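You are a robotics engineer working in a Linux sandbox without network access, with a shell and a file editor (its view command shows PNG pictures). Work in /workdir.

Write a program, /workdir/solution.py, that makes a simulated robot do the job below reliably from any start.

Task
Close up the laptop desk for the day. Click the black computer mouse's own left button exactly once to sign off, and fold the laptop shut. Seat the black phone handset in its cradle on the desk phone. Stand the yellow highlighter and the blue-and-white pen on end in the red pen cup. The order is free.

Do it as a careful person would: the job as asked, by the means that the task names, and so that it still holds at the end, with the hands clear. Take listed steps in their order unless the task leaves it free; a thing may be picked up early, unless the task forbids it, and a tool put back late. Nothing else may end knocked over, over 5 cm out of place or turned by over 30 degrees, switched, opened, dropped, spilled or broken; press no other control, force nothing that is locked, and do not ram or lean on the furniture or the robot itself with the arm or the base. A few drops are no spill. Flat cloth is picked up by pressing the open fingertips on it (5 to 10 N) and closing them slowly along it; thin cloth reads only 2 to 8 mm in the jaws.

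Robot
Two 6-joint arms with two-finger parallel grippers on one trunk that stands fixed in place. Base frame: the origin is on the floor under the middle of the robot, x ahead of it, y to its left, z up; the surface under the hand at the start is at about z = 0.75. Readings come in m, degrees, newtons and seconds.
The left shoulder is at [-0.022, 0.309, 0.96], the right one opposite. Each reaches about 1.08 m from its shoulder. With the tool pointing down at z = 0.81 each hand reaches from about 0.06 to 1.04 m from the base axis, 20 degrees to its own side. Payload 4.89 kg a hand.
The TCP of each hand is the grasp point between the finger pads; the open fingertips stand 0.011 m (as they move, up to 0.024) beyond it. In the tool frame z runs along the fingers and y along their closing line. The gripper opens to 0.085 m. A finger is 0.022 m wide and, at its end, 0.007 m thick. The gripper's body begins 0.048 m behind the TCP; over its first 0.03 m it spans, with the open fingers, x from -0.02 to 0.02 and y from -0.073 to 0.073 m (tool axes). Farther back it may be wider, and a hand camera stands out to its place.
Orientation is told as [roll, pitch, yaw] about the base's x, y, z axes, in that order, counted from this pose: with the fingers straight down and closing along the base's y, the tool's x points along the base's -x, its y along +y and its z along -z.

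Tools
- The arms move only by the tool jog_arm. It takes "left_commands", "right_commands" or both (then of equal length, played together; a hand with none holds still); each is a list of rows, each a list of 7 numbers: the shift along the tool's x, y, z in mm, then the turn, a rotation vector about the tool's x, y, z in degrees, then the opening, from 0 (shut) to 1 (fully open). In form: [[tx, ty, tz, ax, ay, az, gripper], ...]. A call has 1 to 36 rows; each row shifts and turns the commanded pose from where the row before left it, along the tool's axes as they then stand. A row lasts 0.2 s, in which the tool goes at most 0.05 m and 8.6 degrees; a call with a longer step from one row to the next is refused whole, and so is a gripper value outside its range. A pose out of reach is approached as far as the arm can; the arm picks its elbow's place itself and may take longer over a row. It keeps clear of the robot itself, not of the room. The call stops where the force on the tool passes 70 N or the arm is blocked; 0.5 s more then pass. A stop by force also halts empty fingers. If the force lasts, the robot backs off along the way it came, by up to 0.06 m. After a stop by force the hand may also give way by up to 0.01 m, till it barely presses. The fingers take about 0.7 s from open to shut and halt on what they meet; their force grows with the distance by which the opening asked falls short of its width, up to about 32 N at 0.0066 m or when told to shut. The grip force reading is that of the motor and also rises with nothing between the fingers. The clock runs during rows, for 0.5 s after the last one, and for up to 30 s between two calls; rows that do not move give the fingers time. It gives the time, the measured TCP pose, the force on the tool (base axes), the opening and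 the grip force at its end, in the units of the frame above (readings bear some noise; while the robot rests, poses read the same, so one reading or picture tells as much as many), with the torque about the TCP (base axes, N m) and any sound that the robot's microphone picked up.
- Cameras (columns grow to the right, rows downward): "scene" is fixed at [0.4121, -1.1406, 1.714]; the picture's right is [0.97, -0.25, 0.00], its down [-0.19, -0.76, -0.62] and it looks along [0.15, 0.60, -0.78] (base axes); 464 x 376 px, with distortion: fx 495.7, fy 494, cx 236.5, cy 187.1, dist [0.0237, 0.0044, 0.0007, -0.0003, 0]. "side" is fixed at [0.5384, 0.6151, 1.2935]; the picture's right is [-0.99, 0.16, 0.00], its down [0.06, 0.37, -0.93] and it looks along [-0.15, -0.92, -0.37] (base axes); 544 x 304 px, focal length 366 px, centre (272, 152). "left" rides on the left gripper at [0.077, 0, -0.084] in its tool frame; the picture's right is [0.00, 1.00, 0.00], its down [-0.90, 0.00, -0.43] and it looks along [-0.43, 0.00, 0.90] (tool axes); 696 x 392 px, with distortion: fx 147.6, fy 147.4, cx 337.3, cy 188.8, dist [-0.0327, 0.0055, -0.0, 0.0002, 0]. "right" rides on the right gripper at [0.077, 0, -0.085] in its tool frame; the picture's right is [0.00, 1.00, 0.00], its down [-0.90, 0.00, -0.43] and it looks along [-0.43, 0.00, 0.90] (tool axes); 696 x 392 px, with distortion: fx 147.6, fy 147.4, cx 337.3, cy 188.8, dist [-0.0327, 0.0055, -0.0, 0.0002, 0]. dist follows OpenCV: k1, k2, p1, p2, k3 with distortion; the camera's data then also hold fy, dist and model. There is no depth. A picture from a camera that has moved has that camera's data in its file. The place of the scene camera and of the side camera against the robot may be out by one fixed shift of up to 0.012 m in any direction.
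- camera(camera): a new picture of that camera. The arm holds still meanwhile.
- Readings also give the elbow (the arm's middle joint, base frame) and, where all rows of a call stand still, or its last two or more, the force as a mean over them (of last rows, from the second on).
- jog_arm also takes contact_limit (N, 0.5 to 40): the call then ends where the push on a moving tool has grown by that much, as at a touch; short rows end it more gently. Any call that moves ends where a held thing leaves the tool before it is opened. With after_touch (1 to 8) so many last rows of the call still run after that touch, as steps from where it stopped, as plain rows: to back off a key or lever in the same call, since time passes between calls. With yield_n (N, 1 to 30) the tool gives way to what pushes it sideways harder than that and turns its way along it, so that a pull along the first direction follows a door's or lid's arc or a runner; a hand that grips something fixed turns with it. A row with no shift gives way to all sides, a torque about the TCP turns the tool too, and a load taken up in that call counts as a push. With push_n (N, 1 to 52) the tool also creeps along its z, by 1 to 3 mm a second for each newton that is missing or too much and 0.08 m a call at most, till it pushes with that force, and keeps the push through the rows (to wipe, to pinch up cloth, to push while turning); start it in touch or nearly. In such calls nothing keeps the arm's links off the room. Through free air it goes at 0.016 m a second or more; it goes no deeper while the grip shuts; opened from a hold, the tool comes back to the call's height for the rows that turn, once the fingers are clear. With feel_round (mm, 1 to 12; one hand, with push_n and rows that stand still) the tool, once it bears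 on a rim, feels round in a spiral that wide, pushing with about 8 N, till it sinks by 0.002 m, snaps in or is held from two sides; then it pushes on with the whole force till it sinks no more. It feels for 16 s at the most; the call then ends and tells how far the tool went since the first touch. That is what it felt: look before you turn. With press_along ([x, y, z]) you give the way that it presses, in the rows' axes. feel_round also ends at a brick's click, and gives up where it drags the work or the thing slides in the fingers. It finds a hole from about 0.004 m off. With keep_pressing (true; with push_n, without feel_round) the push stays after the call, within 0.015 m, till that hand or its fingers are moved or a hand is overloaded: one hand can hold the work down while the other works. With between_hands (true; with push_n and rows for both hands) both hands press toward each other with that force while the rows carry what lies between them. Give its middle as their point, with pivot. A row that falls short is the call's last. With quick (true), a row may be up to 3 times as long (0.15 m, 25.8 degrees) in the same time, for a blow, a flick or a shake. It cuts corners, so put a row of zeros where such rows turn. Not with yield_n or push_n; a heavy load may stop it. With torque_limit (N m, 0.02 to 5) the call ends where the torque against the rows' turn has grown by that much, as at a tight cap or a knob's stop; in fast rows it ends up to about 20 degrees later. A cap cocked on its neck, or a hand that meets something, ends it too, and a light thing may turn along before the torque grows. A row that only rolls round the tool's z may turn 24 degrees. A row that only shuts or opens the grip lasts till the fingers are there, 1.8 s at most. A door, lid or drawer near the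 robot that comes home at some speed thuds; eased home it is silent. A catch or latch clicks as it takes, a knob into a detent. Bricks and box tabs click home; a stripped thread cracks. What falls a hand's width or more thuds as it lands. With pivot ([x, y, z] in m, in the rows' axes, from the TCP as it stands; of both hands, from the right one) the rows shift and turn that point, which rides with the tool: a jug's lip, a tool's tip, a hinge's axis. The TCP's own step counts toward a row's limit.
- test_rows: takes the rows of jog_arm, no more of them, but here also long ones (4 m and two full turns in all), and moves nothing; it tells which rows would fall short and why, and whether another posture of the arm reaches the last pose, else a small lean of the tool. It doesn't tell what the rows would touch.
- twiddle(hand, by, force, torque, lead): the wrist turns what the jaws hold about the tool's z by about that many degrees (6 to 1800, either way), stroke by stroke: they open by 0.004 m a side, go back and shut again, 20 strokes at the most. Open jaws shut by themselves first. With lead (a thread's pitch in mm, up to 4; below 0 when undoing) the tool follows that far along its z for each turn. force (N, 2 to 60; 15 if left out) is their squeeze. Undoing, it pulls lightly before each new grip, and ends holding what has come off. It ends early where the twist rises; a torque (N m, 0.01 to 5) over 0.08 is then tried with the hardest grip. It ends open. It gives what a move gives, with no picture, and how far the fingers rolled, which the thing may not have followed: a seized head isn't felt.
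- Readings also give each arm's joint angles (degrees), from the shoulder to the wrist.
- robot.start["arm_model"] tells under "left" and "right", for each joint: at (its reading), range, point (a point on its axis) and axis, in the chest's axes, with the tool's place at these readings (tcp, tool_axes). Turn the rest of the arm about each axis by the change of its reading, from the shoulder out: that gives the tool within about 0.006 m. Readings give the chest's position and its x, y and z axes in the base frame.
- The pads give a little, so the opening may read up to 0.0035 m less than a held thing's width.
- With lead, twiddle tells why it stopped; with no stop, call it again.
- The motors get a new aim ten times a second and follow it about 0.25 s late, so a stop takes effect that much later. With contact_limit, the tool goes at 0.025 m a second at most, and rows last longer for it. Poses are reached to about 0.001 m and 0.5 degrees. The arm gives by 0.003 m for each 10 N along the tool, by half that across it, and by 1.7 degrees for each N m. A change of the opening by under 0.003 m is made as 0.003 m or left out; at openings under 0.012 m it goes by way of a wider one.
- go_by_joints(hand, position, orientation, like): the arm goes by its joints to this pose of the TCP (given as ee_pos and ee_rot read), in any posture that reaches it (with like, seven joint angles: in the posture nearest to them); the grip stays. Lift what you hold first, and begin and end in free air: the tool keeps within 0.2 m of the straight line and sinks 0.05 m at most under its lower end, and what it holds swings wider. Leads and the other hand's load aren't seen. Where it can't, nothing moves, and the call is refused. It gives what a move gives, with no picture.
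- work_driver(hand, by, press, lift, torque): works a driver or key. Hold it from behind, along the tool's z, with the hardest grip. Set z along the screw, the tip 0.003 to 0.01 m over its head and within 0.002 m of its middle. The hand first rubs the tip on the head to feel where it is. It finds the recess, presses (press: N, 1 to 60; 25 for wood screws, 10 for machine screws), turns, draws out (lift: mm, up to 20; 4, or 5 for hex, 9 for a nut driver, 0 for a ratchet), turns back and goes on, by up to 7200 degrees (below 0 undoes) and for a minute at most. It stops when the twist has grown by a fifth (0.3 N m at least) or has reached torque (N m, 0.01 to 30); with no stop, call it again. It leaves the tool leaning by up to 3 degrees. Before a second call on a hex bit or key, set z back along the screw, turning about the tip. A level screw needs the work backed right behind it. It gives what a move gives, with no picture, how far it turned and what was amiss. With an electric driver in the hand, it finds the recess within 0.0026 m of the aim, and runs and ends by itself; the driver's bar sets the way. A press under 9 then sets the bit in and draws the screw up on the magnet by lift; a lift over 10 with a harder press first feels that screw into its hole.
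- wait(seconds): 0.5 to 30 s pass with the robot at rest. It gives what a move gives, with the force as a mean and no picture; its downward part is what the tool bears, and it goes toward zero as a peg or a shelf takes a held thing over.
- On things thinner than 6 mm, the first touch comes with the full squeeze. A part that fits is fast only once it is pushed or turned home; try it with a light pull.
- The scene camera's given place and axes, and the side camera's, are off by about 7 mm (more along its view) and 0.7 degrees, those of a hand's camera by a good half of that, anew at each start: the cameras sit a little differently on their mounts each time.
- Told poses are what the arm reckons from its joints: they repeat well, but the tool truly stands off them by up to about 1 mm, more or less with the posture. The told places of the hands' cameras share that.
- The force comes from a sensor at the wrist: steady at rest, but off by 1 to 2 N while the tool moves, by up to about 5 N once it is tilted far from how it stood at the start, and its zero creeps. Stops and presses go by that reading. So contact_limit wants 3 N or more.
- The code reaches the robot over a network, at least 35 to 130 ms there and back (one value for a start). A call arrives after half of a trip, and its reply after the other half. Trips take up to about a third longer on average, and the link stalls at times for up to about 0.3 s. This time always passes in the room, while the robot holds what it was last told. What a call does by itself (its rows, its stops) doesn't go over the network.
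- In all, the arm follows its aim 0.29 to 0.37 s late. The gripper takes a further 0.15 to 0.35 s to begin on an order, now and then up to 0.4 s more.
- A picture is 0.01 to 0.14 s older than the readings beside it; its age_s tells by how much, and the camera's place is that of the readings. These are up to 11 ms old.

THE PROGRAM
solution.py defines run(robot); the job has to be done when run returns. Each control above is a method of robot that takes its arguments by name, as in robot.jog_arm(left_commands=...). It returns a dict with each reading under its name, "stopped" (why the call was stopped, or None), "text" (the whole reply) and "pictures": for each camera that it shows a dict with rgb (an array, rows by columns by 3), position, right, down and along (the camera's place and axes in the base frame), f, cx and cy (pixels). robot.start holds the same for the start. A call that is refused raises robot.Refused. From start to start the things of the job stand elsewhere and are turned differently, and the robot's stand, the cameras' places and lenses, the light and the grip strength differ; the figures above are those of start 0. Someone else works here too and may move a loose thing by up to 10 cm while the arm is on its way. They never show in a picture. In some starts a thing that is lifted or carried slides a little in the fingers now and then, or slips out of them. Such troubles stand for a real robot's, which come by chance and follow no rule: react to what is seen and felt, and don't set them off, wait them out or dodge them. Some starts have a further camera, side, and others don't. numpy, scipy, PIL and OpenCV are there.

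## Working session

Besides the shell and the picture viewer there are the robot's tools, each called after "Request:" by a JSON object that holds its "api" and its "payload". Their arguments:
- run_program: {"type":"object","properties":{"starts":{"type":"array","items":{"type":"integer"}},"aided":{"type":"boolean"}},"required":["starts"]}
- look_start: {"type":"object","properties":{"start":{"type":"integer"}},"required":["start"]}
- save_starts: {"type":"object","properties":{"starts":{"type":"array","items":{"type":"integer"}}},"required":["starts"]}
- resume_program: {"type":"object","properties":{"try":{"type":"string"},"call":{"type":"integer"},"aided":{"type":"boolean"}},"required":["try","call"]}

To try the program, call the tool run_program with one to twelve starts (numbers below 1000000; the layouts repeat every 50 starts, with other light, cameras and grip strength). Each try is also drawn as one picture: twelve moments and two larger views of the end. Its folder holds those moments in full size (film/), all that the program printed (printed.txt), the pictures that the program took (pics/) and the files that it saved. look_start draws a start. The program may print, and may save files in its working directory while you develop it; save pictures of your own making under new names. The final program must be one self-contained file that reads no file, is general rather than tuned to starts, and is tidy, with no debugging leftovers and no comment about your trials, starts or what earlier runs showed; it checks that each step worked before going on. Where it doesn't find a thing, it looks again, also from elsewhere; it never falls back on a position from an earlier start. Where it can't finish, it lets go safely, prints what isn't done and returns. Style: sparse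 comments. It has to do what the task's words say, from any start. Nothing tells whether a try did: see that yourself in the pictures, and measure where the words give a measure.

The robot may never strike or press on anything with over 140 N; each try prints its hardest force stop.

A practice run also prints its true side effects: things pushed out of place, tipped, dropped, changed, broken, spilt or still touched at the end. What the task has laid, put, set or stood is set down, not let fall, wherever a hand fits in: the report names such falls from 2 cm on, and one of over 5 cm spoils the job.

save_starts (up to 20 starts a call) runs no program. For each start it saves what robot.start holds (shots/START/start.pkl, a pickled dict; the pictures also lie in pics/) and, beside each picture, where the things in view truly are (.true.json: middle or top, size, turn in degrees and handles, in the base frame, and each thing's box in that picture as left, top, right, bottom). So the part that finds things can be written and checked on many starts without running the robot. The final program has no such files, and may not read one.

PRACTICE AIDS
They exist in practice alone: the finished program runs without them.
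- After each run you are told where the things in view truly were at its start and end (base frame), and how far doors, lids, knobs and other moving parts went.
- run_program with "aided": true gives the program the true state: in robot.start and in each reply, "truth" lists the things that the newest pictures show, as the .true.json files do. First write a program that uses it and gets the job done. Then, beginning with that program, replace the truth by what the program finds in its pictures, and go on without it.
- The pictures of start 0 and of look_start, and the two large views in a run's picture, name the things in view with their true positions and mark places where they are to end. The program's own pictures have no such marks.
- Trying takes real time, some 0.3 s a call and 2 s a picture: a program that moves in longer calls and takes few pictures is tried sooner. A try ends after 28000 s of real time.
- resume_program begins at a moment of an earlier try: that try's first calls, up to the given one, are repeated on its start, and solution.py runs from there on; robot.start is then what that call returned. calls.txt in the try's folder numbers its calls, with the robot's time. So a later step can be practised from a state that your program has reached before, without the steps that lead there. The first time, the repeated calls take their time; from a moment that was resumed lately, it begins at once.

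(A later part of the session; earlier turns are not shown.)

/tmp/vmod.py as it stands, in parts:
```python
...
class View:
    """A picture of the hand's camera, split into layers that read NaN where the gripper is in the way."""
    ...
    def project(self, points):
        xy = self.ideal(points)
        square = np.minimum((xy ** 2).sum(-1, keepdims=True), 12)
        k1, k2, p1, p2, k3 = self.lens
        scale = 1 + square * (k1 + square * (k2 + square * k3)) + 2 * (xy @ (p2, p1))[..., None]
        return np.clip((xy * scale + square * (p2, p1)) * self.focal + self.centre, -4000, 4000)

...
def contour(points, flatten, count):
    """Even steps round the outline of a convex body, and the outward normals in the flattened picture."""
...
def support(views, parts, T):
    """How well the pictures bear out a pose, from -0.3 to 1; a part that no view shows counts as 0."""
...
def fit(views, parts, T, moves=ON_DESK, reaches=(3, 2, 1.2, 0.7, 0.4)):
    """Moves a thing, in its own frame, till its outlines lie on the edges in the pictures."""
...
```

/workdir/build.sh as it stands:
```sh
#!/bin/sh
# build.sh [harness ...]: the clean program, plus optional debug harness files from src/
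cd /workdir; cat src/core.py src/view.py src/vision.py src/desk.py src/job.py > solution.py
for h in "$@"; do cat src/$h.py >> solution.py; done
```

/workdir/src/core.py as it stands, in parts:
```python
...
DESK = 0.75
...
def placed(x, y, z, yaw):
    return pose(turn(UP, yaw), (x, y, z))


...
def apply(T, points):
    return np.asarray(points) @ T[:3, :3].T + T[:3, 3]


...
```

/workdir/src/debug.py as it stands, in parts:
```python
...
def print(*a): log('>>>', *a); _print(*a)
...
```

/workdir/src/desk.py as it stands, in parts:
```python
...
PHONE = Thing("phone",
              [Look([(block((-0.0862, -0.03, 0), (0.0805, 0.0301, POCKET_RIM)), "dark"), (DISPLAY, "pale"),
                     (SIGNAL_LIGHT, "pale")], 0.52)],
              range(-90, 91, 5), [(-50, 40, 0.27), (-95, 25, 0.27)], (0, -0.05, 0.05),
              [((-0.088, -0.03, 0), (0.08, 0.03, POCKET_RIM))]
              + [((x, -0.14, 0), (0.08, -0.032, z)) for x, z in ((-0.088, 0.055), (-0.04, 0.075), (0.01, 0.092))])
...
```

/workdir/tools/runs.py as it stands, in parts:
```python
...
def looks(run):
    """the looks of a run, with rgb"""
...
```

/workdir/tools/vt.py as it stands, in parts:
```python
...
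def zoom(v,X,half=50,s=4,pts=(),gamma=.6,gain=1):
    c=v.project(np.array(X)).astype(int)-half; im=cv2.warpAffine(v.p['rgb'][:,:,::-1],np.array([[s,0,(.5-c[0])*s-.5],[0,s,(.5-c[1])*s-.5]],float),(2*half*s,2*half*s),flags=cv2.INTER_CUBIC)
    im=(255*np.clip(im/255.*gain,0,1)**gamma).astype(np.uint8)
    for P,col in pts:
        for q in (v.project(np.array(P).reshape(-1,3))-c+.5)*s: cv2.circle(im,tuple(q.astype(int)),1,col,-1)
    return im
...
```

```bash
cd /workdir && grep -v "carry" runs/015_start0/log.txt | cut -c1-200 | sed -n 1,175p
```

```text
   29  see phone pic 7 7 views look 0 margin 0.11/-0.38 [-1.9  1.3  0.1]
   29  see laptop pic 7 7 views look 0 margin 0.37/-0.02 [0.6 0.2 0.2]
   29  lid 75 75.0
   29  see mat pic 7 7 views look 0 margin 0.29/-0.11 [2.7 1.4 0. ]
   29  see mouse pic 7 7 views look 0 margin 0.28/-9.00 [ 0.7 -0.3 -1.4]
   29  see cup pic 7 7 views look 0 margin 0.49/-0.77 [1.1 0.3 0. ]
   29  see handset pic 7 7 views look 0 margin 0.34/-9.00 [ 1.1 -0.6  1.7]
   29  see highlighter pic 7 7 views look 0 margin 0.34/-9.00 [1.1 0.4 0.5]
   29  see pen pic 7 7 views look 0 margin 0.32/-0.12 [-0.1 -1.  -1.2]
   52  see phone pic 9 2 views look 0 margin -0.14/-0.35 [-0.5  2.   0.3]
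   81  see phone pic 16 7 views look 0 margin 0.11/-0.48 [-2.1  1.4  0.6]
   93  see phone pic 18 2 views look 0 margin 0.06/-0.33 [-0.5  1.9  0.1]
  116  see handset pic 22 4 views look 0 margin 0.30/-0.19 [ 0.  -1.1 -0.3]
  126    feel 5 free [0.5869, -0.6798, 0.8801] [-0.3, -0.1, 1.1] 0.0703 
  130  picked handset width 0.0459 end 1 axis tilt 20 [-0.2  0.1  0.6]
  137    feel 4 touch [0.8288, -0.8164, 0.9315] [-0.9, -0.1, 0.0] 0.0459 in hand [18.4 -1.1 57.1] tilt 6 | uvz [-33.4   8.4  35. ] yaw 0.0 q 58.1
  146    feel 4 free [0.848, -0.8429, 0.9019] [-1.2, 0.1, -1.2] 0.0459 in hand [18.9 -0.2 57.2] tilt 6 | uvz [-1.4  7.7  5. ] yaw 0.0 q 51.6
  148    feel 4 free [0.8476, -0.8429, 0.8991] [-1.5, -0.1, -1.1] 0.0459 in hand [18.  -0.4 57.8] tilt 6 | uvz [-0.6  7.   2. ] yaw 0.0 q 51.7
  150   moved phone handset [0.844, -0.849, 0.839] -> [0.841, -0.852, 0.838] 40.0 40.0 3 tcp [0.8476, -0.8429, 0.8992]
  152   moved phone handset [0.841, -0.852, 0.838] -> [0.837, -0.855, 0.837] 40.0 40.0 0 tcp [0.8354, -0.8277, 0.9538]
  155  in_cradle True pic 24 {'centre': [0.837, -0.855, 0.837], 'tilt': 0}
  173  see mouse pic 27 3 views look 0 margin 0.19/0.10 [ 0.4 -0.4 -0.5]
  181 >>> Setback: the mouse has moved
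  200  see mouse pic 31 3 views look 0 margin 0.23/-0.05 [ 0.7 -0.4 -1.2]
  210    feel 4 free [0.4198, -0.5622, 0.8164] [-0.2, -0.2, 0.4] 0.0 
  214    feel 4 free [0.4199, -0.5626, 0.8369] [-0.4, 0.2, 0.4] 0.0 
  214   HEARD click
  223  see laptop pic 34 2 views look 0 margin 0.32/-0.14 [-0.9  0.2  0. ]
  223  lid 76 75.3
  228    feel 8 free [0.8848, -0.5608, 1.0015] [-2.6, -0.4, -1.3] 0.0 
  237    feel 40 free [0.719, -0.5603, 0.9117] [1.0, 0.1, 3.6] 0.0 
  242    feel 40 free [0.684, -0.5606, 0.8065] [-2.8, 0.3, 4.8] 0.0 
  244    feel 7 touch [0.684, -0.5606, 0.8037] [-3.4, -0.4, -0.5] 0.0 
  253  see laptop pic 37 2 views look 1 margin 0.39/-0.12 [-0.8  0.1  0. ]
  253  lid 1 -0.0
  259  see cup pic 38 1 views look 0 margin 0.47/-0.77 [ 0.6 -0.  -0.1]
  260  in_cup highlighter False pic 39 90
  265  see highlighter pic 40 1 views look 0 margin 0.50/-9.00 [ 2.  -0.1 -0. ]
  266  see cup pic 41 1 views look 0 margin 0.45/-0.50 [ 1.6  0.7 -0.2]
  271  see cup pic 42 1 views look 0 margin 0.47/-0.76 [ 1.6 -0.7 -0.4]
  274  see cup pic 43 1 views look 0 margin 0.47/-0.49 [ 3.  -1.5  0.1]
  279    feel 5 free [0.4031, -0.3698, 0.7777] [0.0, -2.0, 4.2] 0.0484 
  283    feel 3 touch [0.4017, -0.3707, 0.7705] [0.3, -1.9, 4.8] 0.0484 
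  287  picked highlighter width 0.0241 end 1 axis tilt 30 [ 1.1  0.1 -0.8]
  291   STOP stopped in row 12 (right hand): the held thing left the tool; the commanded pose [0.3854, -0.3459, 0.9197]
  291   HEARD thud
  291 >>> Setback: it slipped out of the fingers
  298  see cup pic 45 1 views look 0 margin 0.47/-0.76 [ 1.2 -0.3  0.3]
  300  in_cup highlighter False pic 46 90
  305  see highlighter pic 47 1 views look 1 margin 0.18/-0.35 [  4.8   2.9 -89.2]
  308  see highlighter pic 48 1 views look 1 margin 0.45/-0.29 [  4.2   2.3 -89.5]
  309  see cup pic 49 1 views look 0 margin 0.32/0.12 [ 2.8 -1.2 -0.3]
  313  see cup pic 50 1 views look 0 margin 0.47/-0.79 [ 1.7 -1.2 -0.4]
  315  see cup pic 51 1 views look 0 margin 0.48/-0.55 [ 2.2 -1.1 -0.1]
  321    feel 5 free [0.4714, -0.3146, 0.7804] [0.3, -1.9, 3.7] 0.04 
  323    feel 3 touch [0.4717, -0.3146, 0.7732] [0.1, -1.4, 4.4] 0.04 
  327  picked highlighter width 0.016 end 1 axis tilt 40 [-0.2  1.4  0.1]
  333  see cup pic 53 1 views look 0 margin 0.37/-0.50 [ 0.7  0.6 -0.2]
  338    feel 3 free [0.2888, -0.1754, 0.86] [-1.3, -0.2, -0.4] 0.016 in hand [12.3 -0.3 36.3] tilt 166
  342    feel 3 free [0.2888, -0.1753, 0.846] [-1.5, 0.0, -0.5] 0.016 in hand [12.3 -0.4 36.3] tilt 166
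  343   moved highlighter [0.292, -0.179, 0.808] -> [0.284, -0.171, 0.799] -135.0 -135.0 180 tcp [0.2888, -0.1753, 0.8461]
  350  see cup pic 54 1 views look 0 margin 0.47/-0.77 [ 0.7 -0.2  0.3]
  351  see highlighter pic 55 1 views look 0 margin -0.25/-0.29 [ 47.3 135.3  46.6]
  351  in_cup highlighter True pic 55 180
  353  see cup pic 56 1 views look 0 margin 0.47/-0.77 [ 0.7 -0.  -0.2]
  354  in_cup pen False pic 57 90
  360  see pen pic 58 1 views look 0 margin 0.31/-0.11 [-0.1 -1.2 -0. ]
  361  see cup pic 59 1 views look 0 margin 0.46/-0.44 [ 1.8  0.8 -0.2]
  367  see cup pic 60 1 views look 0 margin 0.47/-0.76 [ 1.   1.7 -0.4]
  370  see cup pic 61 1 views look 0 margin 0.48/-0.51 [0.6 2.1 0.3]
  375    feel 5 free [0.3618, -0.0082, 0.7827] [-1.8, -0.7, 0.2] 0.0336 
  379    feel 3 touch [0.3614, -0.0071, 0.7754] [-1.8, -0.4, 0.9] 0.0336 
  382  picked pen width 0.0104 end 1 axis tilt 50 [ 0.5 -0.1  0. ]
  389  see cup pic 63 1 views look 0 margin 0.46/-0.50 [ 1.8  0.9 -0.2]
  392    feel 3 touch [0.2747, -0.1345, 0.9565] [-0.7, -0.5, 3.7] 0.0104 in hand [26.1  0.6 50.6] tilt 15
  393 >>> Setback: the pen met something in the cup
  401    feel 4 free [0.3609, -0.0068, 0.7969] [-2.0, -0.5, -0.1] 0.0104 in hand [26.   0.5 51.7] tilt 91
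  406    feel 3 touch [0.3605, -0.0063, 0.7779] [-2.1, -0.6, 0.3] 0.0104 in hand [25.7  0.1 51.4] tilt 90
  420  see cup pic 64 1 views look 0 margin 0.47/-0.76 [ 1.  -0.  -0.1]
  421  in_cup pen False pic 65 90
  426  see pen pic 66 1 views look 0 margin 0.32/-0.14 [ 0.  -1.4  0.4]
  428  see cup pic 67 1 views look 0 margin 0.46/-0.37 [1.7 0.7 0.1]
  434  see cup pic 68 1 views look 0 margin 0.48/-0.78 [1.4 1.4 0.5]
  436  see cup pic 69 1 views look 0 margin 0.47/-0.10 [ 1.   2.2 -0.3]
  441    feel 5 free [0.3619, -0.0111, 0.7839] [-2.0, 0.1, -0.1] 0.0336 
  445    feel 3 touch [0.3624, -0.0096, 0.7762] [-1.6, 0.1, 0.7] 0.0339 
  449  picked pen width 0.0104 end 1 axis tilt 60 [0.5 0.3 0.3]
  454  see cup pic 71 1 views look 0 margin 0.46/-0.50 [1.  0.3 0.2]
  458    feel 3 touch [0.2843, -0.1336, 0.9531] [-0.6, -0.7, 4.9] 0.0104 in hand [31.8  0.9 43.1] tilt 16
  460 >>> Setback: the pen met something in the cup
  467    feel 4 free [0.3625, -0.01, 0.7989] [-1.6, -0.1, 0.2] 0.0104 in hand [31.6  1.  43.4] tilt 92
  472    feel 3 touch [0.362, -0.0097, 0.7788] [-1.7, 0.3, 0.4] 0.0104 in hand [31.4  0.4 44.3] tilt 90
  485  see cup pic 72 1 views look 0 margin 0.47/-0.76 [ 1.  -0.  -0.1]
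  486  in_cup pen False pic 73 90
  492  see pen pic 74 1 views look 0 margin 0.32/-0.14 [ 0.3 -1.   0.1]
  493  see cup pic 75 1 views look 0 margin 0.46/-0.50 [1.8 0.9 0.1]
  499  see cup pic 76 1 views look 0 margin 0.48/-0.71 [1.8 1.8 0.1]
  502  see cup pic 77 1 views look 0 margin 0.47/-0.12 [ 0.8  2.3 -0.4]
  507    feel 5 free [0.363, -0.0095, 0.7846] [-1.2, 0.0, 0.4] 0.0336 
  510    feel 3 touch [0.3631, -0.0095, 0.7763] [-1.4, -0.5, 1.2] 0.0336 
  514  picked pen width 0.0104 end 1 axis tilt 60 [0.5 0.4 0.3]
  520  see cup pic 79 1 views look 0 margin 0.46/-0.50 [ 0.9  0.2 -0. ]
  524    feel 3 touch [0.2856, -0.1344, 0.9533] [0.3, -1.1, 4.0] 0.0104 in hand [31.8  0.  43.3] tilt 15
  525 >>> Setback: the pen met something in the cup
  532    feel 4 free [0.3628, -0.0096, 0.7985] [-1.7, -0.3, 0.9] 0.0104 in hand [30.8  0.2 45.2] tilt 90
  538    feel 3 touch [0.3629, -0.0096, 0.7785] [-1.8, 0.2, 1.0] 0.0104 in hand [30.6  0.1 45.3] tilt 90
  551  see cup pic 80 1 views look 0 margin 0.47/-0.75 [ 0.7 -0.3 -0.3]
  552  in_cup pen False pic 81 90
  558  see pen pic 82 1 views look 0 margin 0.31/-0.14 [-0.1 -0.5  0.4]
  559  see cup pic 83 1 views look 0 margin 0.46/-0.38 [1.6 0.9 0.1]
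  565  see cup pic 84 1 views look 0 margin 0.48/-0.79 [0.7 1.3 0.1]
  567  see cup pic 85 1 views look 0 margin 0.47/-0.09 [0.9 2.9 0.5]
  572    feel 5 free [0.3632, -0.0103, 0.7836] [-1.8, -0.2, 0.0] 0.0336 
  575    feel 3 touch [0.3633, -0.0102, 0.7763] [-1.3, -0.1, 0.7] 0.0336 
  579  picked pen width 0.0104 end 1 axis tilt 60 [ 0.5 -0.2  0.4]
  584  see cup pic 87 1 views look 0 margin 0.46/-0.50 [0.7 0.3 0.3]
  590    feel 3 touch [0.2849, -0.1341, 0.9529] [-0.6, -0.6, 3.6] 0.0092 in hand [31.2  0.5 43.5] tilt 15
  591 >>> Setback: the pen met something in the cup
  598    feel 4 free [0.3631, -0.0097, 0.7978] [-1.5, -0.2, 0.2] 0.0092 in hand [31.1  0.  45.1] tilt 90
  603    feel 3 touch [0.3631, -0.0097, 0.7791] [-1.7, -0.3, 1.0] 0.0092 in hand [30.8  0.1 45.4] tilt 90
  616  see cup pic 88 1 views look 0 margin 0.47/-0.76 [ 0.5 -0.2 -0.3]
  618  in_cup pen False pic 89 90
  623  see pen pic 90 1 views look 0 margin 0.31/-0.12 [ 0.8 -0.4 -0.5]
  624  see cup pic 91 1 views look 0 margin 0.46/-0.50 [ 1.7  1.1 -0.3]
  631  see cup pic 92 1 views look 0 margin 0.48/-0.78 [0.7 1.1 0.2]
  633  see cup pic 93 1 views look 0 margin 0.47/-0.10 [ 0.6  2.5 -0.5]
  639    feel 5 free [0.3619, -0.0095, 0.7844] [-1.3, -0.2, -0.4] 0.0339 
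  641    feel 3 touch [0.3619, -0.0095, 0.7763] [-1.2, 0.0, 0.6] 0.0339 
  645  picked pen width 0.0104 end 1 axis tilt 60 [ 0.4  0.3 -0.1]
  651  see cup pic 95 1 views look 0 margin 0.46/-0.50 [1.2 0.3 0.3]
  655    feel 3 touch [0.2849, -0.1342, 0.9527] [-0.3, -0.8, 4.5] 0.0104 in hand [31.   0.3 43.4] tilt 15
  656 >>> Setback: the pen met something in the cup
  664    feel 4 free [0.3619, -0.0091, 0.7984] [-1.1, -0.4, -0.2] 0.0104 in hand [31.   0.4 44. ] tilt 92
  670    feel 3 touch [0.3627, -0.008, 0.7782] [-1.0, -0.1, 0.6] 0.0104 in hand [30.8  0.2 44.7] tilt 90
  683  see cup pic 96 1 views look 0 margin 0.47/-0.76 [ 0.7 -0.3 -0.3]
  684  in_cup pen False pic 97 90
  689  see pen pic 98 1 views look 0 margin 0.33/-0.13 [-0.3 -0.4 -0.5]
  691  see cup pic 99 1 views look 0 margin 0.46/-0.41 [ 1.5  0.9 -0.1]
  697  see cup pic 100 1 views look 0 margin 0.48/-0.73 [0.9 1.6 0.3]
  700  see cup pic 101 1 views look 0 margin 0.47/-0.11 [ 1.2  3.1 -0.4]
  705    feel 5 free [0.3635, -0.0089, 0.7843] [-1.1, -0.2, 0.3] 0.0339 
  708    feel 3 touch [0.3636, -0.0088, 0.776] [-1.0, -0.4, 0.5] 0.0339 
  712  picked pen width 0.0104 end 1 axis tilt 60 [ 0.3  0.2 -0.2]
  718  see cup pic 103 1 views look 0 margin 0.46/-0.50 [0.8 0.3 0.3]
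  721    feel 3 touch [0.2844, -0.1344, 0.952] [0.3, -0.5, 5.2] 0.0104 in hand [30.4  1.3 43.3] tilt 15
  723 >>> Setback: the pen met something in the cup
  730    feel 4 free [0.3643, -0.0096, 0.7982] [-0.6, 0.0, 0.0] 0.0092 in hand [29.5  1.  46. ] tilt 90
  735    feel 3 touch [0.3643, -0.0088, 0.7806] [-0.9, -0.4, 0.5] 0.0092 in hand [29.2  0.  46.2] tilt 90
  748  see cup pic 104 1 views look 0 margin 0.47/-0.76 [ 1.  -0.1 -0. ]
  749  in_cup pen False pic 105 90
  754  see pen pic 106 1 views look 0 margin 0.32/-0.14 [ 1.  -1.  -0.2]
  756  see cup pic 107 1 views look 0 margin 0.46/-0.50 [1.9 1.3 0.3]
  763  see cup pic 108 1 views look 0 margin 0.48/-0.71 [ 0.4  1.  -0. ]
  765  see cup pic 109 1 views look 0 margin 0.47/-0.14 [ 0.6  2.4 -0.1]
  770    feel 5 free [0.3681, -0.0078, 0.7835] [-1.0, -0.4, -0.1] 0.0339 
  773    feel 3 touch [0.3672, -0.0077, 0.7763] [-0.5, -0.3, 0.3] 0.0339 
  777  picked pen width 0.0104 end 1 axis tilt 60 [0.2 0.1 0.7]
  783  see cup pic 111 1 views look 0 margin 0.46/-0.50 [0.6 0.  0.3]
  789    feel 3 touch [0.2853, -0.1342, 0.9534] [0.7, -1.1, 4.2] 0.0104 in hand [32.2  1.  43.3] tilt 16
  790 >>> Setback: the pen met something in the cup
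  798    feel 4 free [0.368, -0.0076, 0.7978] [-0.6, -0.4, 0.0] 0.0104 in hand [32.   0.5 43.7] tilt 92
  803    feel 3 touch [0.3677, -0.0073, 0.7777] [-0.7, -0.1, 0.0] 0.0104 in hand [31.8  0.2 44.6] tilt 90
  817  see cup pic 112 1 views look 0 margin 0.47/-0.76 [ 0.7 -0.  -0. ]
  818  in_cup pen False pic 113 90
  823  see pen pic 114 1 views look 0 margin 0.32/-0.14 [ 0.1 -0.9 -0.3]
  824  see cup pic 115 1 views look 0 margin 0.46/-0.41 [1.4 0.8 0.3]
  831  see cup pic 116 1 views look 0 margin 0.48/-0.70 [ 0.5  0.9 -0.4]
  834  see cup pic 117 1 views look 0 margin 0.47/-0.13 [1.2 2.8 0.3]
  839    feel 5 free [0.3687, -0.0074, 0.7839] [-0.8, -0.1, -0.1] 0.0336 
  843    feel 3 touch [0.3686, -0.0082, 0.7761] [-0.6, -0.3, 0.2] 0.0339 
  847  picked pen width 0.0104 end 1 axis tilt 60 [0.4 0.1 0.2]
  852  see cup pic 119 1 views look 0 margin 0.46/-0.50 [ 0.9  0.3 -0. ]
  858    feel 3 touch [0.2849, -0.1345, 0.9523] [0.7, -1.2, 4.8] 0.0104 in hand [30.9  1.1 43.1] tilt 16
  859 >>> Setback: the pen met something in the cup
  866    feel 4 free [0.3691, -0.0082, 0.7984] [-0.1, -0.2, 0.3] 0.0104 in hand [31.2  0.2 43.9] tilt 92
```

View /workdir/runs/015_start0/film.png

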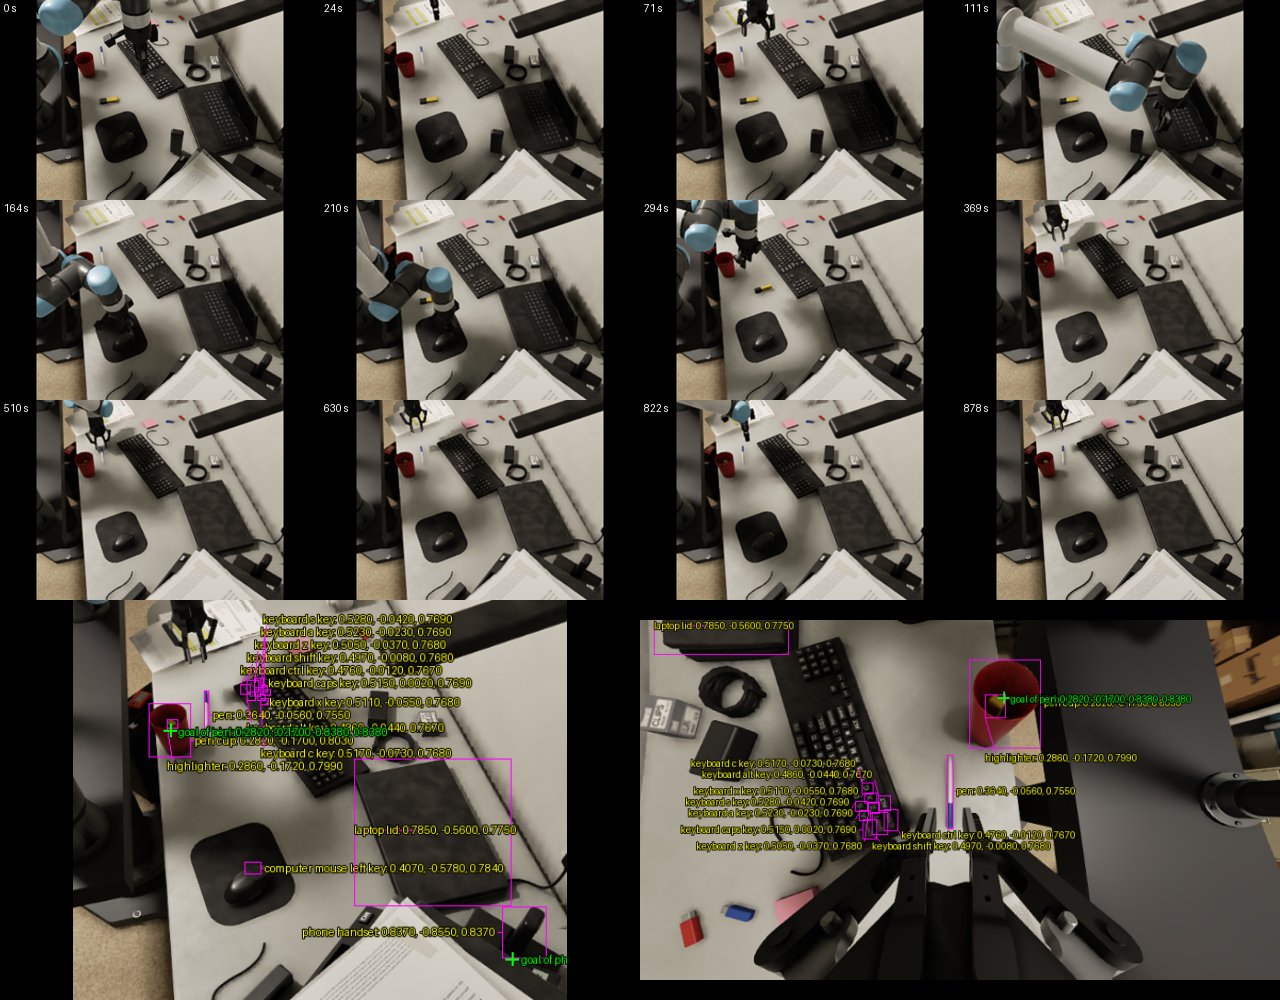

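```bash
cd /workdir && grep -v "carry" runs/015_start36/log.txt | grep -v "see cup" | cut -c1-190 | sed -n 1,75p
```

```text
   29  see phone pic 7 7 views look 0 margin 0.04/-0.32 [-2.2 -1.1  0.3]
   29  see laptop pic 7 7 views look 0 margin 0.37/-0.02 [-2.6  0.8 -0.4]
   29  lid 75 75.0
   29  see mat pic 7 7 views look 0 margin 0.24/-0.01 [-1.   2.8  0. ]
   29  see mouse pic 7 7 views look 0 margin 0.08/-9.00 [  0.5 -12.8  21.2]
   29  see handset pic 7 7 views look 0 margin 0.41/0.00 [1.7 0.3 0.7]
   29  see highlighter pic 7 7 views look 0 margin 0.24/-0.36 [-2.2  1.   1.3]
   29  see pen pic 7 7 views look 0 margin 0.32/-0.12 [ 1.7  1.8 -0. ]
   48  see phone pic 8 1 views look 0 margin 0.29/-0.28 [-2.8 -0.9  0.2]
   65  see handset pic 12 4 views look 0 margin 0.26/-0.11 [0.9 0.1 0.7]
   74    feel 5 free [0.6469, -0.7265, 0.8788] [0.6, 0.2, 0.8] 0.0703 
   78   STOP stopped in row 4 (right hand): the held thing left the tool; the commanded pose  [0.6473, -0.7269, 0.9393]
   78 >>> Setback: it slipped out of the fingers
   85  see phone pic 14 1 views look 0 margin 0.27/-0.30 [-3.1 -0.4  0.2]
  102  see handset pic 18 4 views look 0 margin 0.28/-0.10 [1.2 0.4 0.8]
  111    feel 5 free [0.6478, -0.7349, 0.8798] [0.0, 0.0, 0.3] 0.0699 
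  115  picked handset width 0.0459 end 1 axis tilt 20 [0.4 0.1 0.5]
  123    feel 4 touch [0.9255, -0.8154, 0.9309] [-0.4, 0.0, 0.8] 0.0459 in hand [17.1  0.1 56.8] tilt 6 | uvz [-34.    7.7  35. ] yaw 0.0 q 22.9
  130    feel 4 free [0.9432, -0.839, 0.9116] [-0.7, 0.4, -0.8] 0.0459 in hand [17.4 -0.5 56.6] tilt 6 | uvz [-2.7  6.2 16. ] yaw 0.0 q 11.2
  131    feel 4 free [0.9436, -0.8387, 0.9111] [-0.5, 0.5, -0.9] 0.0459 in hand [17.7  0.4 56.8] tilt 6 | uvz [-2.8  7.6 15. ] yaw 0.0 q 11.5
  134   moved phone handset [0.943, -0.846, 0.852] -> [0.94, -0.853, 0.838] 40.0 38.0 3 tcp [0.9431, -0.838, 0.911]
  136   moved phone handset [0.94, -0.853, 0.838] -> [0.938, -0.856, 0.837] 38.0 38.0 0 tcp [0.9309, -0.8231, 0.9568]
  140  in_cradle False pic 20 {'centre': [0.938, -0.856, 0.837], 'tilt': 0}
  140 >>> Setback: the handset does not stand in its cradle
  142  in_cradle True pic 21 {'centre': [0.938, -0.856, 0.837], 'tilt': 0}
  160  see mouse pic 24 3 views look 0 margin 0.32/-0.00 [-0.   1.1  0.1]
  170    feel 4 free [0.5171, -0.5611, 0.8159] [0.5, 0.3, 0.6] 0.0 
  174    feel 4 free [0.5171, -0.5603, 0.8374] [0.0, -0.4, 0.3] 0.0 
  174   HEARD click
  183  see laptop pic 27 2 views look 0 margin 0.28/-0.24 [-3.2  0.6  0. ]
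  183  lid 75 75.0
  190    feel 8 free [0.9782, -0.5594, 1.0014] [2.3, -0.4, 1.7] 0.0 
  198    feel 40 free [0.8137, -0.5598, 0.9077] [5.1, -1.6, 6.6] 0.0 
  203    feel 40 free [0.7808, -0.56, 0.8066] [0.9, -1.9, 6.9] 0.0 
  206    feel 7 touch [0.7806, -0.5597, 0.8029] [2.2, -0.4, 1.9] 0.0 
  215  see laptop pic 30 2 views look 1 margin 0.39/-9.00 [-3.4  0.4  0. ]
  215  lid 4 -0.0
  222  in_cup highlighter False pic 32 90
  228  see highlighter pic 33 1 views look 0 margin 0.37/-0.26 [-1.2 -0.7 -0.2]
  243    feel 5 free [0.5005, -0.3712, 0.7786] [-2.4, 0.4, 0.4] 0.0485 
  246    feel 3 touch [0.4997, -0.371, 0.7704] [-3.4, 0.3, 0.7] 0.0485 
  250  picked highlighter width 0.0241 end 1 axis tilt 30 [-0.4  0.  -0.8]
  261    feel 3 free [0.4196, -0.2832, 0.8564] [1.1, -0.4, 1.9] 0.0241 in hand [ 5.6  0.1 38.4] tilt 166
  266    feel 3 free [0.4192, -0.2841, 0.8396] [1.2, -0.8, 1.0] 0.0241 in hand [ 5.9 -0.3 39.5] tilt 166
  278  see highlighter pic 40 1 views look 1 margin -0.18/-0.19 [ 176.5  -57.6 -164.9]
  278  in_cup highlighter True pic 40 164
  282  in_cup pen False pic 42 90
  288  see pen pic 43 1 views look 0 margin 0.32/-0.12 [-0.8  1.2 -0.5]
  306    feel 5 free [0.4594, -0.0083, 0.7827] [-2.5, 0.7, 0.3] 0.0333 
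  309    feel 3 touch [0.4596, -0.0072, 0.7751] [-1.6, 0.2, 0.2] 0.0333 
  313  picked pen width 0.0104 end 1 axis tilt 50 [-0.7  0.2  0.5]
  326    feel 3 free [0.4198, -0.3117, 0.9048] [-1.2, 0.5, -0.4] 0.0104 in hand [27.2  0.2 50.4] tilt 14
  330    feel 3 free [0.4204, -0.3119, 0.8884] [-1.3, 0.4, -0.2] 0.0104 in hand [26.5 -0.6 50.5] tilt 14
  332   moved pen [0.422, -0.32, 0.832] -> [0.422, -0.321, 0.824] 16.0 13.0 11 tcp [0.4204, -0.3119, 0.8884]
  339  see pen pic 50 1 views look 0 margin -0.26/-0.45 [  74.9    4.2 -171.5]
  339  in_cup pen True pic 50 11
  339 >>> All done.
```

```bash
cd /workdir && grep -v "carry" runs/015_start4/log.txt | grep -v "see cup" | cut -c1-190 | sed -n 1,62p; echo; grep -E "see (phone|mouse|handset)|moved" runs/015_start8/log.txt | cut -c1-150; cat tools/runs.py
```

```text
   32  see phone pic 7 7 views look 0 margin 0.23/-0.33 [-1.3 -3.1  0.4]
   32  see laptop pic 7 7 views look 0 margin 0.23/-0.05 [-1.1 -0.8  0.1]
   32  lid 75 75.0
   32  see mat pic 7 7 views look 0 margin 0.24/-0.05 [ 0.2 -2.1  0. ]
   32  see mouse pic 7 7 views look 0 margin 0.35/-9.00 [-1.5 -1.7 -3.3]
   32  see handset pic 7 7 views look 1 margin -0.05/-0.17 [ 381.8 -148.9   78.8]
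   32  see highlighter pic 7 7 views look 0 margin 0.38/-9.00 [-1.7 -0.2  0.4]
   32  see pen pic 7 7 views look 0 margin 0.21/-0.17 [-0.   0.4 -0.9]
   55  see phone pic 9 2 views look 0 margin -0.09/-0.35 [-1.3 -0.5  0.4]
   64  see phone pic 11 2 views look 0 margin 0.04/-0.37 [-1.  -0.4  0.5]
   83  see handset pic 15 4 views look 2 margin -0.09/-0.11 [365.8 -16.1  37. ]
  102  see handset pic 19 4 views look 2 margin -0.08/-0.14 [368.7 -12.6  38.1]
  119  see handset pic 23 4 views look 2 margin -0.07/-9.00 [380.2  -4.3  37.3]
  149  see handset pic 30 7 views look 0 margin 0.36/-0.03 [ 0.7 -0.6 -3.6]
  169  see handset pic 34 4 views look 0 margin 0.26/-0.13 [ 0.1 -0.5  1.6]
  179    feel 5 free [0.5243, -0.447, 0.8794] [-1.0, 0.1, 1.5] 0.0699 
  183  picked handset width 0.0464 end 1 axis tilt 20 [ 0.1 -0.4  0. ]
  191    feel 4 touch [0.8277, -0.7689, 0.9254] [-0.6, 1.1, 1.2] 0.0464 in hand [17.1  0.5 50.8] tilt 5 | uvz [-32.    8.6  35. ] yaw -1.0 q 64.4
  199    feel 4 free [0.8459, -0.7927, 0.8962] [-0.9, 0.2, -0.7] 0.0464 in hand [17.4  0.2 50.5] tilt 6 | uvz [-2.   6.9  6. ] yaw -1.0 q 59.6
  200    feel 4 free [0.8463, -0.7921, 0.8939] [-0.7, -0.4, -0.2] 0.0464 in hand [17.5 -0.2 51.3] tilt 6 | uvz [-2.   6.9  3. ] yaw -1.0 q 59.6
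  203   moved phone handset [0.843, -0.797, 0.84] -> [0.839, -0.8, 0.838] -141.0 -139.0 2 tcp [0.8459, -0.7921, 0.8926]
  205   moved phone handset [0.839, -0.8, 0.838] -> [0.836, -0.803, 0.837] -139.0 -141.0 0 tcp [0.8325, -0.7774, 0.9475]
  208  in_cradle True pic 36 {'centre': [0.836, -0.803, 0.837], 'tilt': 0}
  227  see mouse pic 39 3 views look 0 margin 0.42/0.23 [-0.2 -0.7  0.3]
  237    feel 4 free [0.4182, -0.5129, 0.816] [-0.3, 0.3, 0.0] 0.0 
  241    feel 4 free [0.4177, -0.5125, 0.8372] [-1.3, 0.0, -0.6] 0.0 
  241   HEARD click
  250  see laptop pic 42 2 views look 0 margin 0.24/-0.26 [-1.9 -0.7  0. ]
  250  lid 75 75.0
  257    feel 8 free [0.88, -0.5102, 1.0009] [-2.1, 2.5, 1.3] 0.0 
  266    feel 40 free [0.7157, -0.5101, 0.9101] [3.4, 5.4, 10.4] 0.0 
  271    feel 40 free [0.6814, -0.5103, 0.8083] [-4.4, 7.7, 10.8] 0.0 
  274    feel 7 touch [0.6821, -0.5111, 0.8023] [-2.5, 3.1, 2.4] 0.0 
  283  see laptop pic 45 2 views look 1 margin 0.41/-9.00 [-2.1 -1.3  0. ]
  283  lid 0 -0.0
  291  in_cup highlighter False pic 47 90
  297  see highlighter pic 48 1 views look 0 margin 0.49/-9.00 [-0.6 -0.2  0.9]
  312    feel 5 free [0.4014, -0.3196, 0.7787] [0.6, -1.6, -1.3] 0.0484 
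  315    feel 3 touch [0.4016, -0.3196, 0.7702] [0.6, -2.5, -1.0] 0.0484 
  319  picked highlighter width 0.0241 end 1 axis tilt 30 [-0.6 -0.1  0.2]
  331    feel 3 free [0.3486, -0.2324, 0.858] [-0.6, 0.2, 0.7] 0.0241 in hand [ 5.1  0.  41.2] tilt 170
  336    feel 3 free [0.3485, -0.2321, 0.8404] [-0.5, -0.1, 0.1] 0.0241 in hand [ 4.6 -0.1 40.7] tilt 170
  337   moved highlighter [0.352, -0.238, 0.8] -> [0.349, -0.233, 0.799] -59.0 -62.0 179 tcp [0.3484, -0.2321, 0.8404]
  345  see highlighter pic 55 1 views look 0 margin -0.29/-0.30 [109.6  91.7 149. ]
  345  in_cup highlighter True pic 55 180
  349  in_cup pen False pic 57 90
  355  see pen pic 58 1 views look 0 margin 0.32/-0.15 [-0.9  0.1 -0.3]
  372    feel 5 free [0.3606, 0.0431, 0.7823] [0.0, 0.5, 0.7] 0.0336 
  376    feel 3 touch [0.3596, 0.0425, 0.7748] [0.0, 0.5, 1.0] 0.0336 
  380  picked pen width 0.0104 end 1 axis tilt 50 [-0.1 -0.3 -0.1]
  392    feel 3 free [0.3389, -0.2068, 0.9038] [-1.4, -0.8, -0.3] 0.0093 in hand [26.1  0.6 51.3] tilt 13
  396    feel 3 free [0.3394, -0.2069, 0.8878] [-1.0, -0.4, -1.0] 0.0093 in hand [26.1  0.1 51.3] tilt 13
  397   moved pen [0.337, -0.198, 0.831] -> [0.335, -0.196, 0.824] 168.0 168.0 12 tcp [0.3393, -0.2069, 0.8878]
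  409  see pen pic 65 1 views look 0 margin -0.26/-0.49 [  72.7   30.6 -162.7]
  409  in_cup pen True pic 65 12
  409 >>> All done.

   29  see phone pic 7 7 views look 0 margin 0.20/-0.40 [ 0.7 -0.7 -0.1]
   29  see mouse pic 7 7 views look 0 margin 0.25/0.09 [ 0.7 -0.  -1.6]
   29  see handset pic 7 7 views look 0 margin 0.24/-0.01 [ 0.5 -0.5  0.2]
   51  see phone pic 9 2 views look 0 margin -0.06/-0.40 [-1.1 -0.1  0.4]
   60  see phone pic 11 2 views look 0 margin 0.30/-0.31 [-1.   0.1  0.3]
   86  see handset pic 15 4 views look 0 margin 0.35/-0.19 [ 0.5 -0.2 -1.2]
  119   moved phone handset [0.894, -0.848, 0.839] -> [0.89, -0.85, 0.838] 42.0 41.0 3 tcp [0.897, -0.8431, 0.8935]
  121   moved phone handset [0.89, -0.85, 0.838] -> [0.886, -0.853, 0.837] 41.0 40.0 0 tcp [0.8837, -0.8276, 0.949]
  143  see mouse pic 20 3 views look 0 margin 0.51/0.17 [ 0.5 -0.1  0. ]
  248   moved highlighter [0.346, -0.298, 0.799] -> [0.347, -0.301, 0.799] -90.0 -89.0 162 tcp [0.347, -0.2938, 0.8407]
  304   moved pen [0.34, -0.259, 0.831] -> [0.339, -0.258, 0.824] -165.0 -162.0 11 tcp [0.343, -0.2675, 0.8899]
import sys,glob,pickle,os,json,numpy as np
sys.path.insert(0,'/workdir/tools')
from geo import load
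def looks(run):
    """the looks of a run, with rgb"""
    if not os.path.isdir(run): run=glob.glob(f'/workdir/runs/{run}')[0]
    pk=sorted(glob.glob(run+'/[0-9]*_*.pkl'),key=lambda f:int(os.path.basename(f).split('_')[0])); pn=sorted(glob.glob(run+'/pics/*_right.png'))[1:]
    out=[]
    for a,b in zip(pk,pn):
        p=pickle.load(open(a,'rb')); p['rgb']=load(b)['rgb']; p['file']=b; out.append(p)
    return out
```

```bash
cd /workdir && ./build.sh && cat tools/vt.py | head -30 && cat > exp/cupview.py <<'E'
import sys; sys.path[:0]=['/workdir','/workdir/tools']
from runs import *; from solution import *
tiles=[]
for run in ['015_start0','015_start4','015_start36','015_start8','011_start16','010_start6','010_start8','010_start0']:
    L=[p for p in looks(run) if p['tag'].startswith('in_cup pen')]
    for p in L[:1]:
        v=View(p,p['pose'],p['width'],p['mount']); c=np.array(p['truth']['pen cup']['centre']); u=v.project(np.r_[c[:2],.85]).astype(int)
        crop=lambda a:a[max(u[1]-50,0):u[1]+50,u[0]-50:u[0]+50]
        a=crop(p['rgb']); a=np.uint8(255*(a/255)**.7)
        g=lambda l:np.dstack([np.uint8(np.clip(np.nan_to_num(crop(v.layers[l]))*60+60,0,255))]*3)
        tiles.append(np.vstack([a,g('red'),g('yellow')])); print(run,p['tag'],p['truth'].get('highlighter'),a.shape)
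im=cv2.resize(np.hstack(tiles),None,fx=1.7,fy=1.7); cv2.imwrite('v/a.png',im[...,::-1])
E
python exp/cupview.py | cut -c1-200
```

```text
"""test helpers: builds the module from src and loads runs as Views"""
import sys,types,time,warnings; sys.path.insert(0,'/workdir/tools')
from runs import *; from mont import mont
import cv2
src=''.join(open(f'/workdir/src/{n}.py').read() for n in('core','view','vision','desk') if os.path.exists(f'/workdir/src/{n}.py'))
open('/tmp/vmod.py','w').write(src); sys.path.insert(0,'/tmp'); from vmod import *; import vmod
np.set_printoptions(precision=1,suppress=True,linewidth=200)
RUNS=sorted(glob.glob('/workdir/runs/00[89]_*'))
def mount_of(run,L):
    f='/workdir/v/mount_'+os.path.basename(run)+'.npy'
    if not os.path.exists(f): np.save(f,find_mount([View(p,p['pose'],p['width'],np.eye(4)) for p in L if p['tag']=='survey']))
    return np.load(f)
def views(run,tags=None):
    L=looks(run); M=mount_of(run,L); out=[]
    for p in L:
        if tags is None or p['tag'] in tags:
            v=View(p,p['pose'],p['width'],M); v.p=p; v.tag=p['tag']; v.truth=p['truth']; out.append(v)
    return out
def six(M): return np.r_[M[:3,3]*1000,Rotation.from_matrix(M[:3,:3]).as_rotvec(degrees=True)*10]
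def show(v,gamma=.6): return (255*(v.p['rgb'][:,:,::-1]/255.)**gamma).astype(np.uint8)
def zoom(v,X,half=50,s=4,pts=(),gamma=.6,gain=1):
    c=v.project(np.array(X)).astype(int)-half; im=cv2.warpAffine(v.p['rgb'][:,:,::-1],np.array([[s,0,(.5-c[0])*s-.5],[0,s,(.5-c[1])*s-.5]],float),(2*half*s,2*half*s),flags=cv2.INTER_CUBIC)
    im=(255*np.clip(im/255.*gain,0,1)**gamma).astype(np.uint8)
    for P,col in pts:
        for q in (v.project(np.array(P).reshape(-1,3))-c+.5)*s: cv2.circle(im,tuple(q.astype(int)),1,col,-1)
    return im
def true_pose(T,name):
    """thing frames on the desk as the vision models have them"""
    if name=='cup': return placed(*T['pen cup']['centre'][:2],DESK,0)
    if name=='mouse': t=T['computer mouse']; return placed(*t['centre'][:2],DESK,t['yaw']+90)
015_start0 in_cup pen {'name': 'highlighter', 'centre': [0.285, -0.171, 0.799], 'size': [0.016, 0.024, 0.073], 'yaw': -135.0, 'tilt': 180, 'foot_top_z': [0.762, 0.835]} (100, 100, 3)
015_start4 in_cup pen {'name': 'highlighter', 'centre': [0.348, -0.233, 0.799], 'size': [0.016, 0.024, 0.073], 'yaw': -62.0, 'tilt': 180, 'foot_top_z': [0.762, 0.835]} (100, 100, 3)
015_start36 in_cup pen {'name': 'highlighter', 'centre': [0.421, -0.277, 0.799], 'size': [0.016, 0.024, 0.073], 'yaw': 76.0, 'tilt': 164, 'foot_top_z': [0.762, 0.836]} (100, 100, 3)
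015_start8 in_cup pen {'name': 'highlighter', 'centre': [0.347, -0.301, 0.799], 'size': [0.016, 0.024, 0.073], 'yaw': -89.0, 'tilt': 162, 'foot_top_z': [0.762, 0.836]} (100, 100, 3)
011_start16 in_cup pen {'name': 'highlighter', 'centre': [0.291, -0.234, 0.799], 'size': [0.016, 0.024, 0.073], 'yaw': -89.0, 'tilt': 163, 'foot_top_z': [0.762, 0.836]} (100, 100, 3)
010_start6 in_cup pen {'name': 'highlighter', 'centre': [0.38, -0.237, 0.799], 'size': [0.016, 0.024, 0.073], 'yaw': -45.0, 'tilt': 163, 'foot_top_z': [0.762, 0.836]} (100, 100, 3)
010_start8 in_cup pen {'name': 'highlighter', 'centre': [0.414, -0.369, 0.758], 'size': [0.016, 0.024, 0.073], 'yaw': 178.0, 'tilt': 90, 'foot_top_z': [0.75, 0.766]} (100, 100, 3)
010_start0 in_cup pen {'name': 'highlighter', 'centre': [0.363, -0.369, 0.758], 'size': [0.016, 0.024, 0.073], 'yaw': 178.0, 'tilt': 90, 'foot_top_z': [0.75, 0.766]} (100, 100, 3)
```

View /workdir/v/a.png

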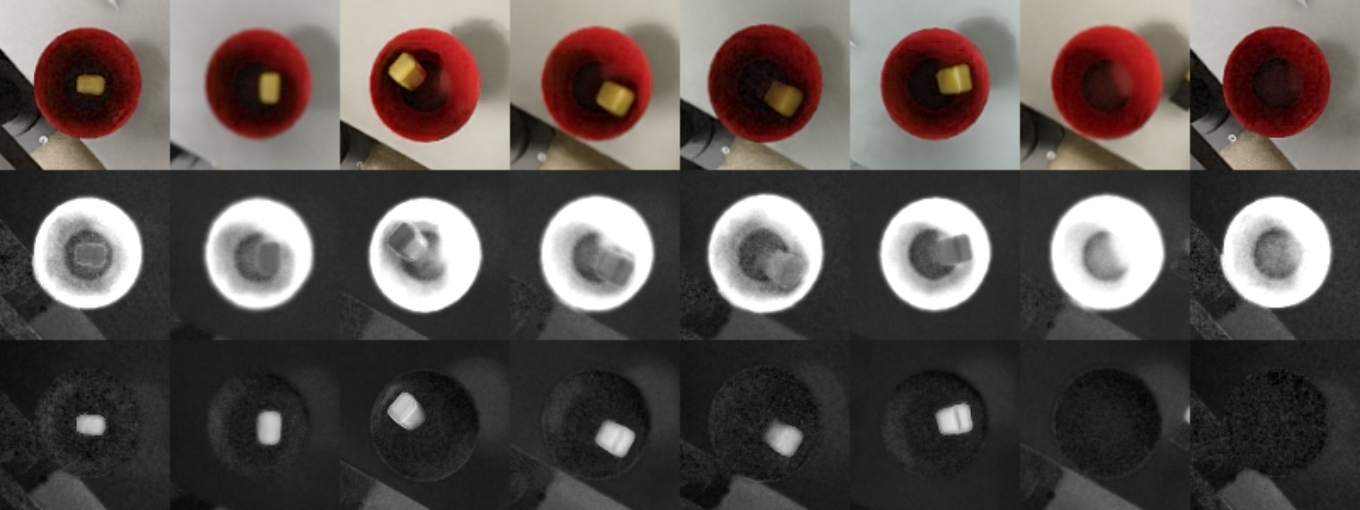

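```bash
cd /workdir && cat > exp/phoneview.py <<'E'
import sys; sys.path[:0]=['/workdir/tools']
from vt import *
tiles=[]
for run,ids in [('015_start0',(8,9,17,18)),('015_start4',(8,9,10,11)),('015_start8',(8,9,10,11))]:
    L=looks(run); row=[]
    for i in ids:
        p=L[i-1]; v=View(p,p['pose'],p['width'],p['mount']); v.p=p
        t=p['truth']['phone cradle']; T=placed(*t['top'][:2],DESK,t['yaw']+90); T=fit([v],PHONE.looks[0].parts,T)
        pts=[(contour(apply(T,P),v.project,40)[0],(0,255,0)) for P,_ in PHONE.looks[0].parts]
        row.append(zoom(v,apply(T,(0,-.05,.05)),half=75,s=2,pts=pts))
        print(run,i,p['tag'],apply(np.linalg.inv(T),v.origin)*100,np.array([support([v],[q],T) for q in PHONE.looks[0].parts])*100)
    tiles.append(np.hstack(row))
cv2.imwrite('v/a.png',np.vstack(tiles))
E
python exp/phoneview.py
```

```text
015_start0 8 phone [-16.7   1.3  26. ] [45.7 85.2 72.7]
015_start0 9 phone [ -6.9 -18.7  38. ] [ 39.2   0.4 -21.8]
015_start0 17 phone [-16.8   1.1  25.9] [49.4 82.3 72.7]
015_start0 18 phone [-11.  -15.8  38. ] [47.5 64.7  1.5]
015_start4 8 phone [-16.2   1.1  26.3] [57.5 93.7 72.7]
015_start4 9 phone [ -6.7 -18.9  38.1] [ 40.5   1.4 -21.8]
015_start4 10 phone [-16.3   1.3  26.2] [59.9 93.1 72.7]
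015_start4 11 phone [-10.6 -15.9  38.1] [ 47.7  67.5 -21.8]
015_start8 8 phone [-15.9   1.3  25.9] [78.  91.4 72.7]
015_start8 9 phone [ -6.7 -18.3  37.7] [ 36.4   3.4 -21.8]
015_start8 10 phone [-16.    1.1  25.9] [75.6 87.2 72.7]
015_start8 11 phone [-10.9 -15.2  37.6] [48.  94.5 72.7]
```

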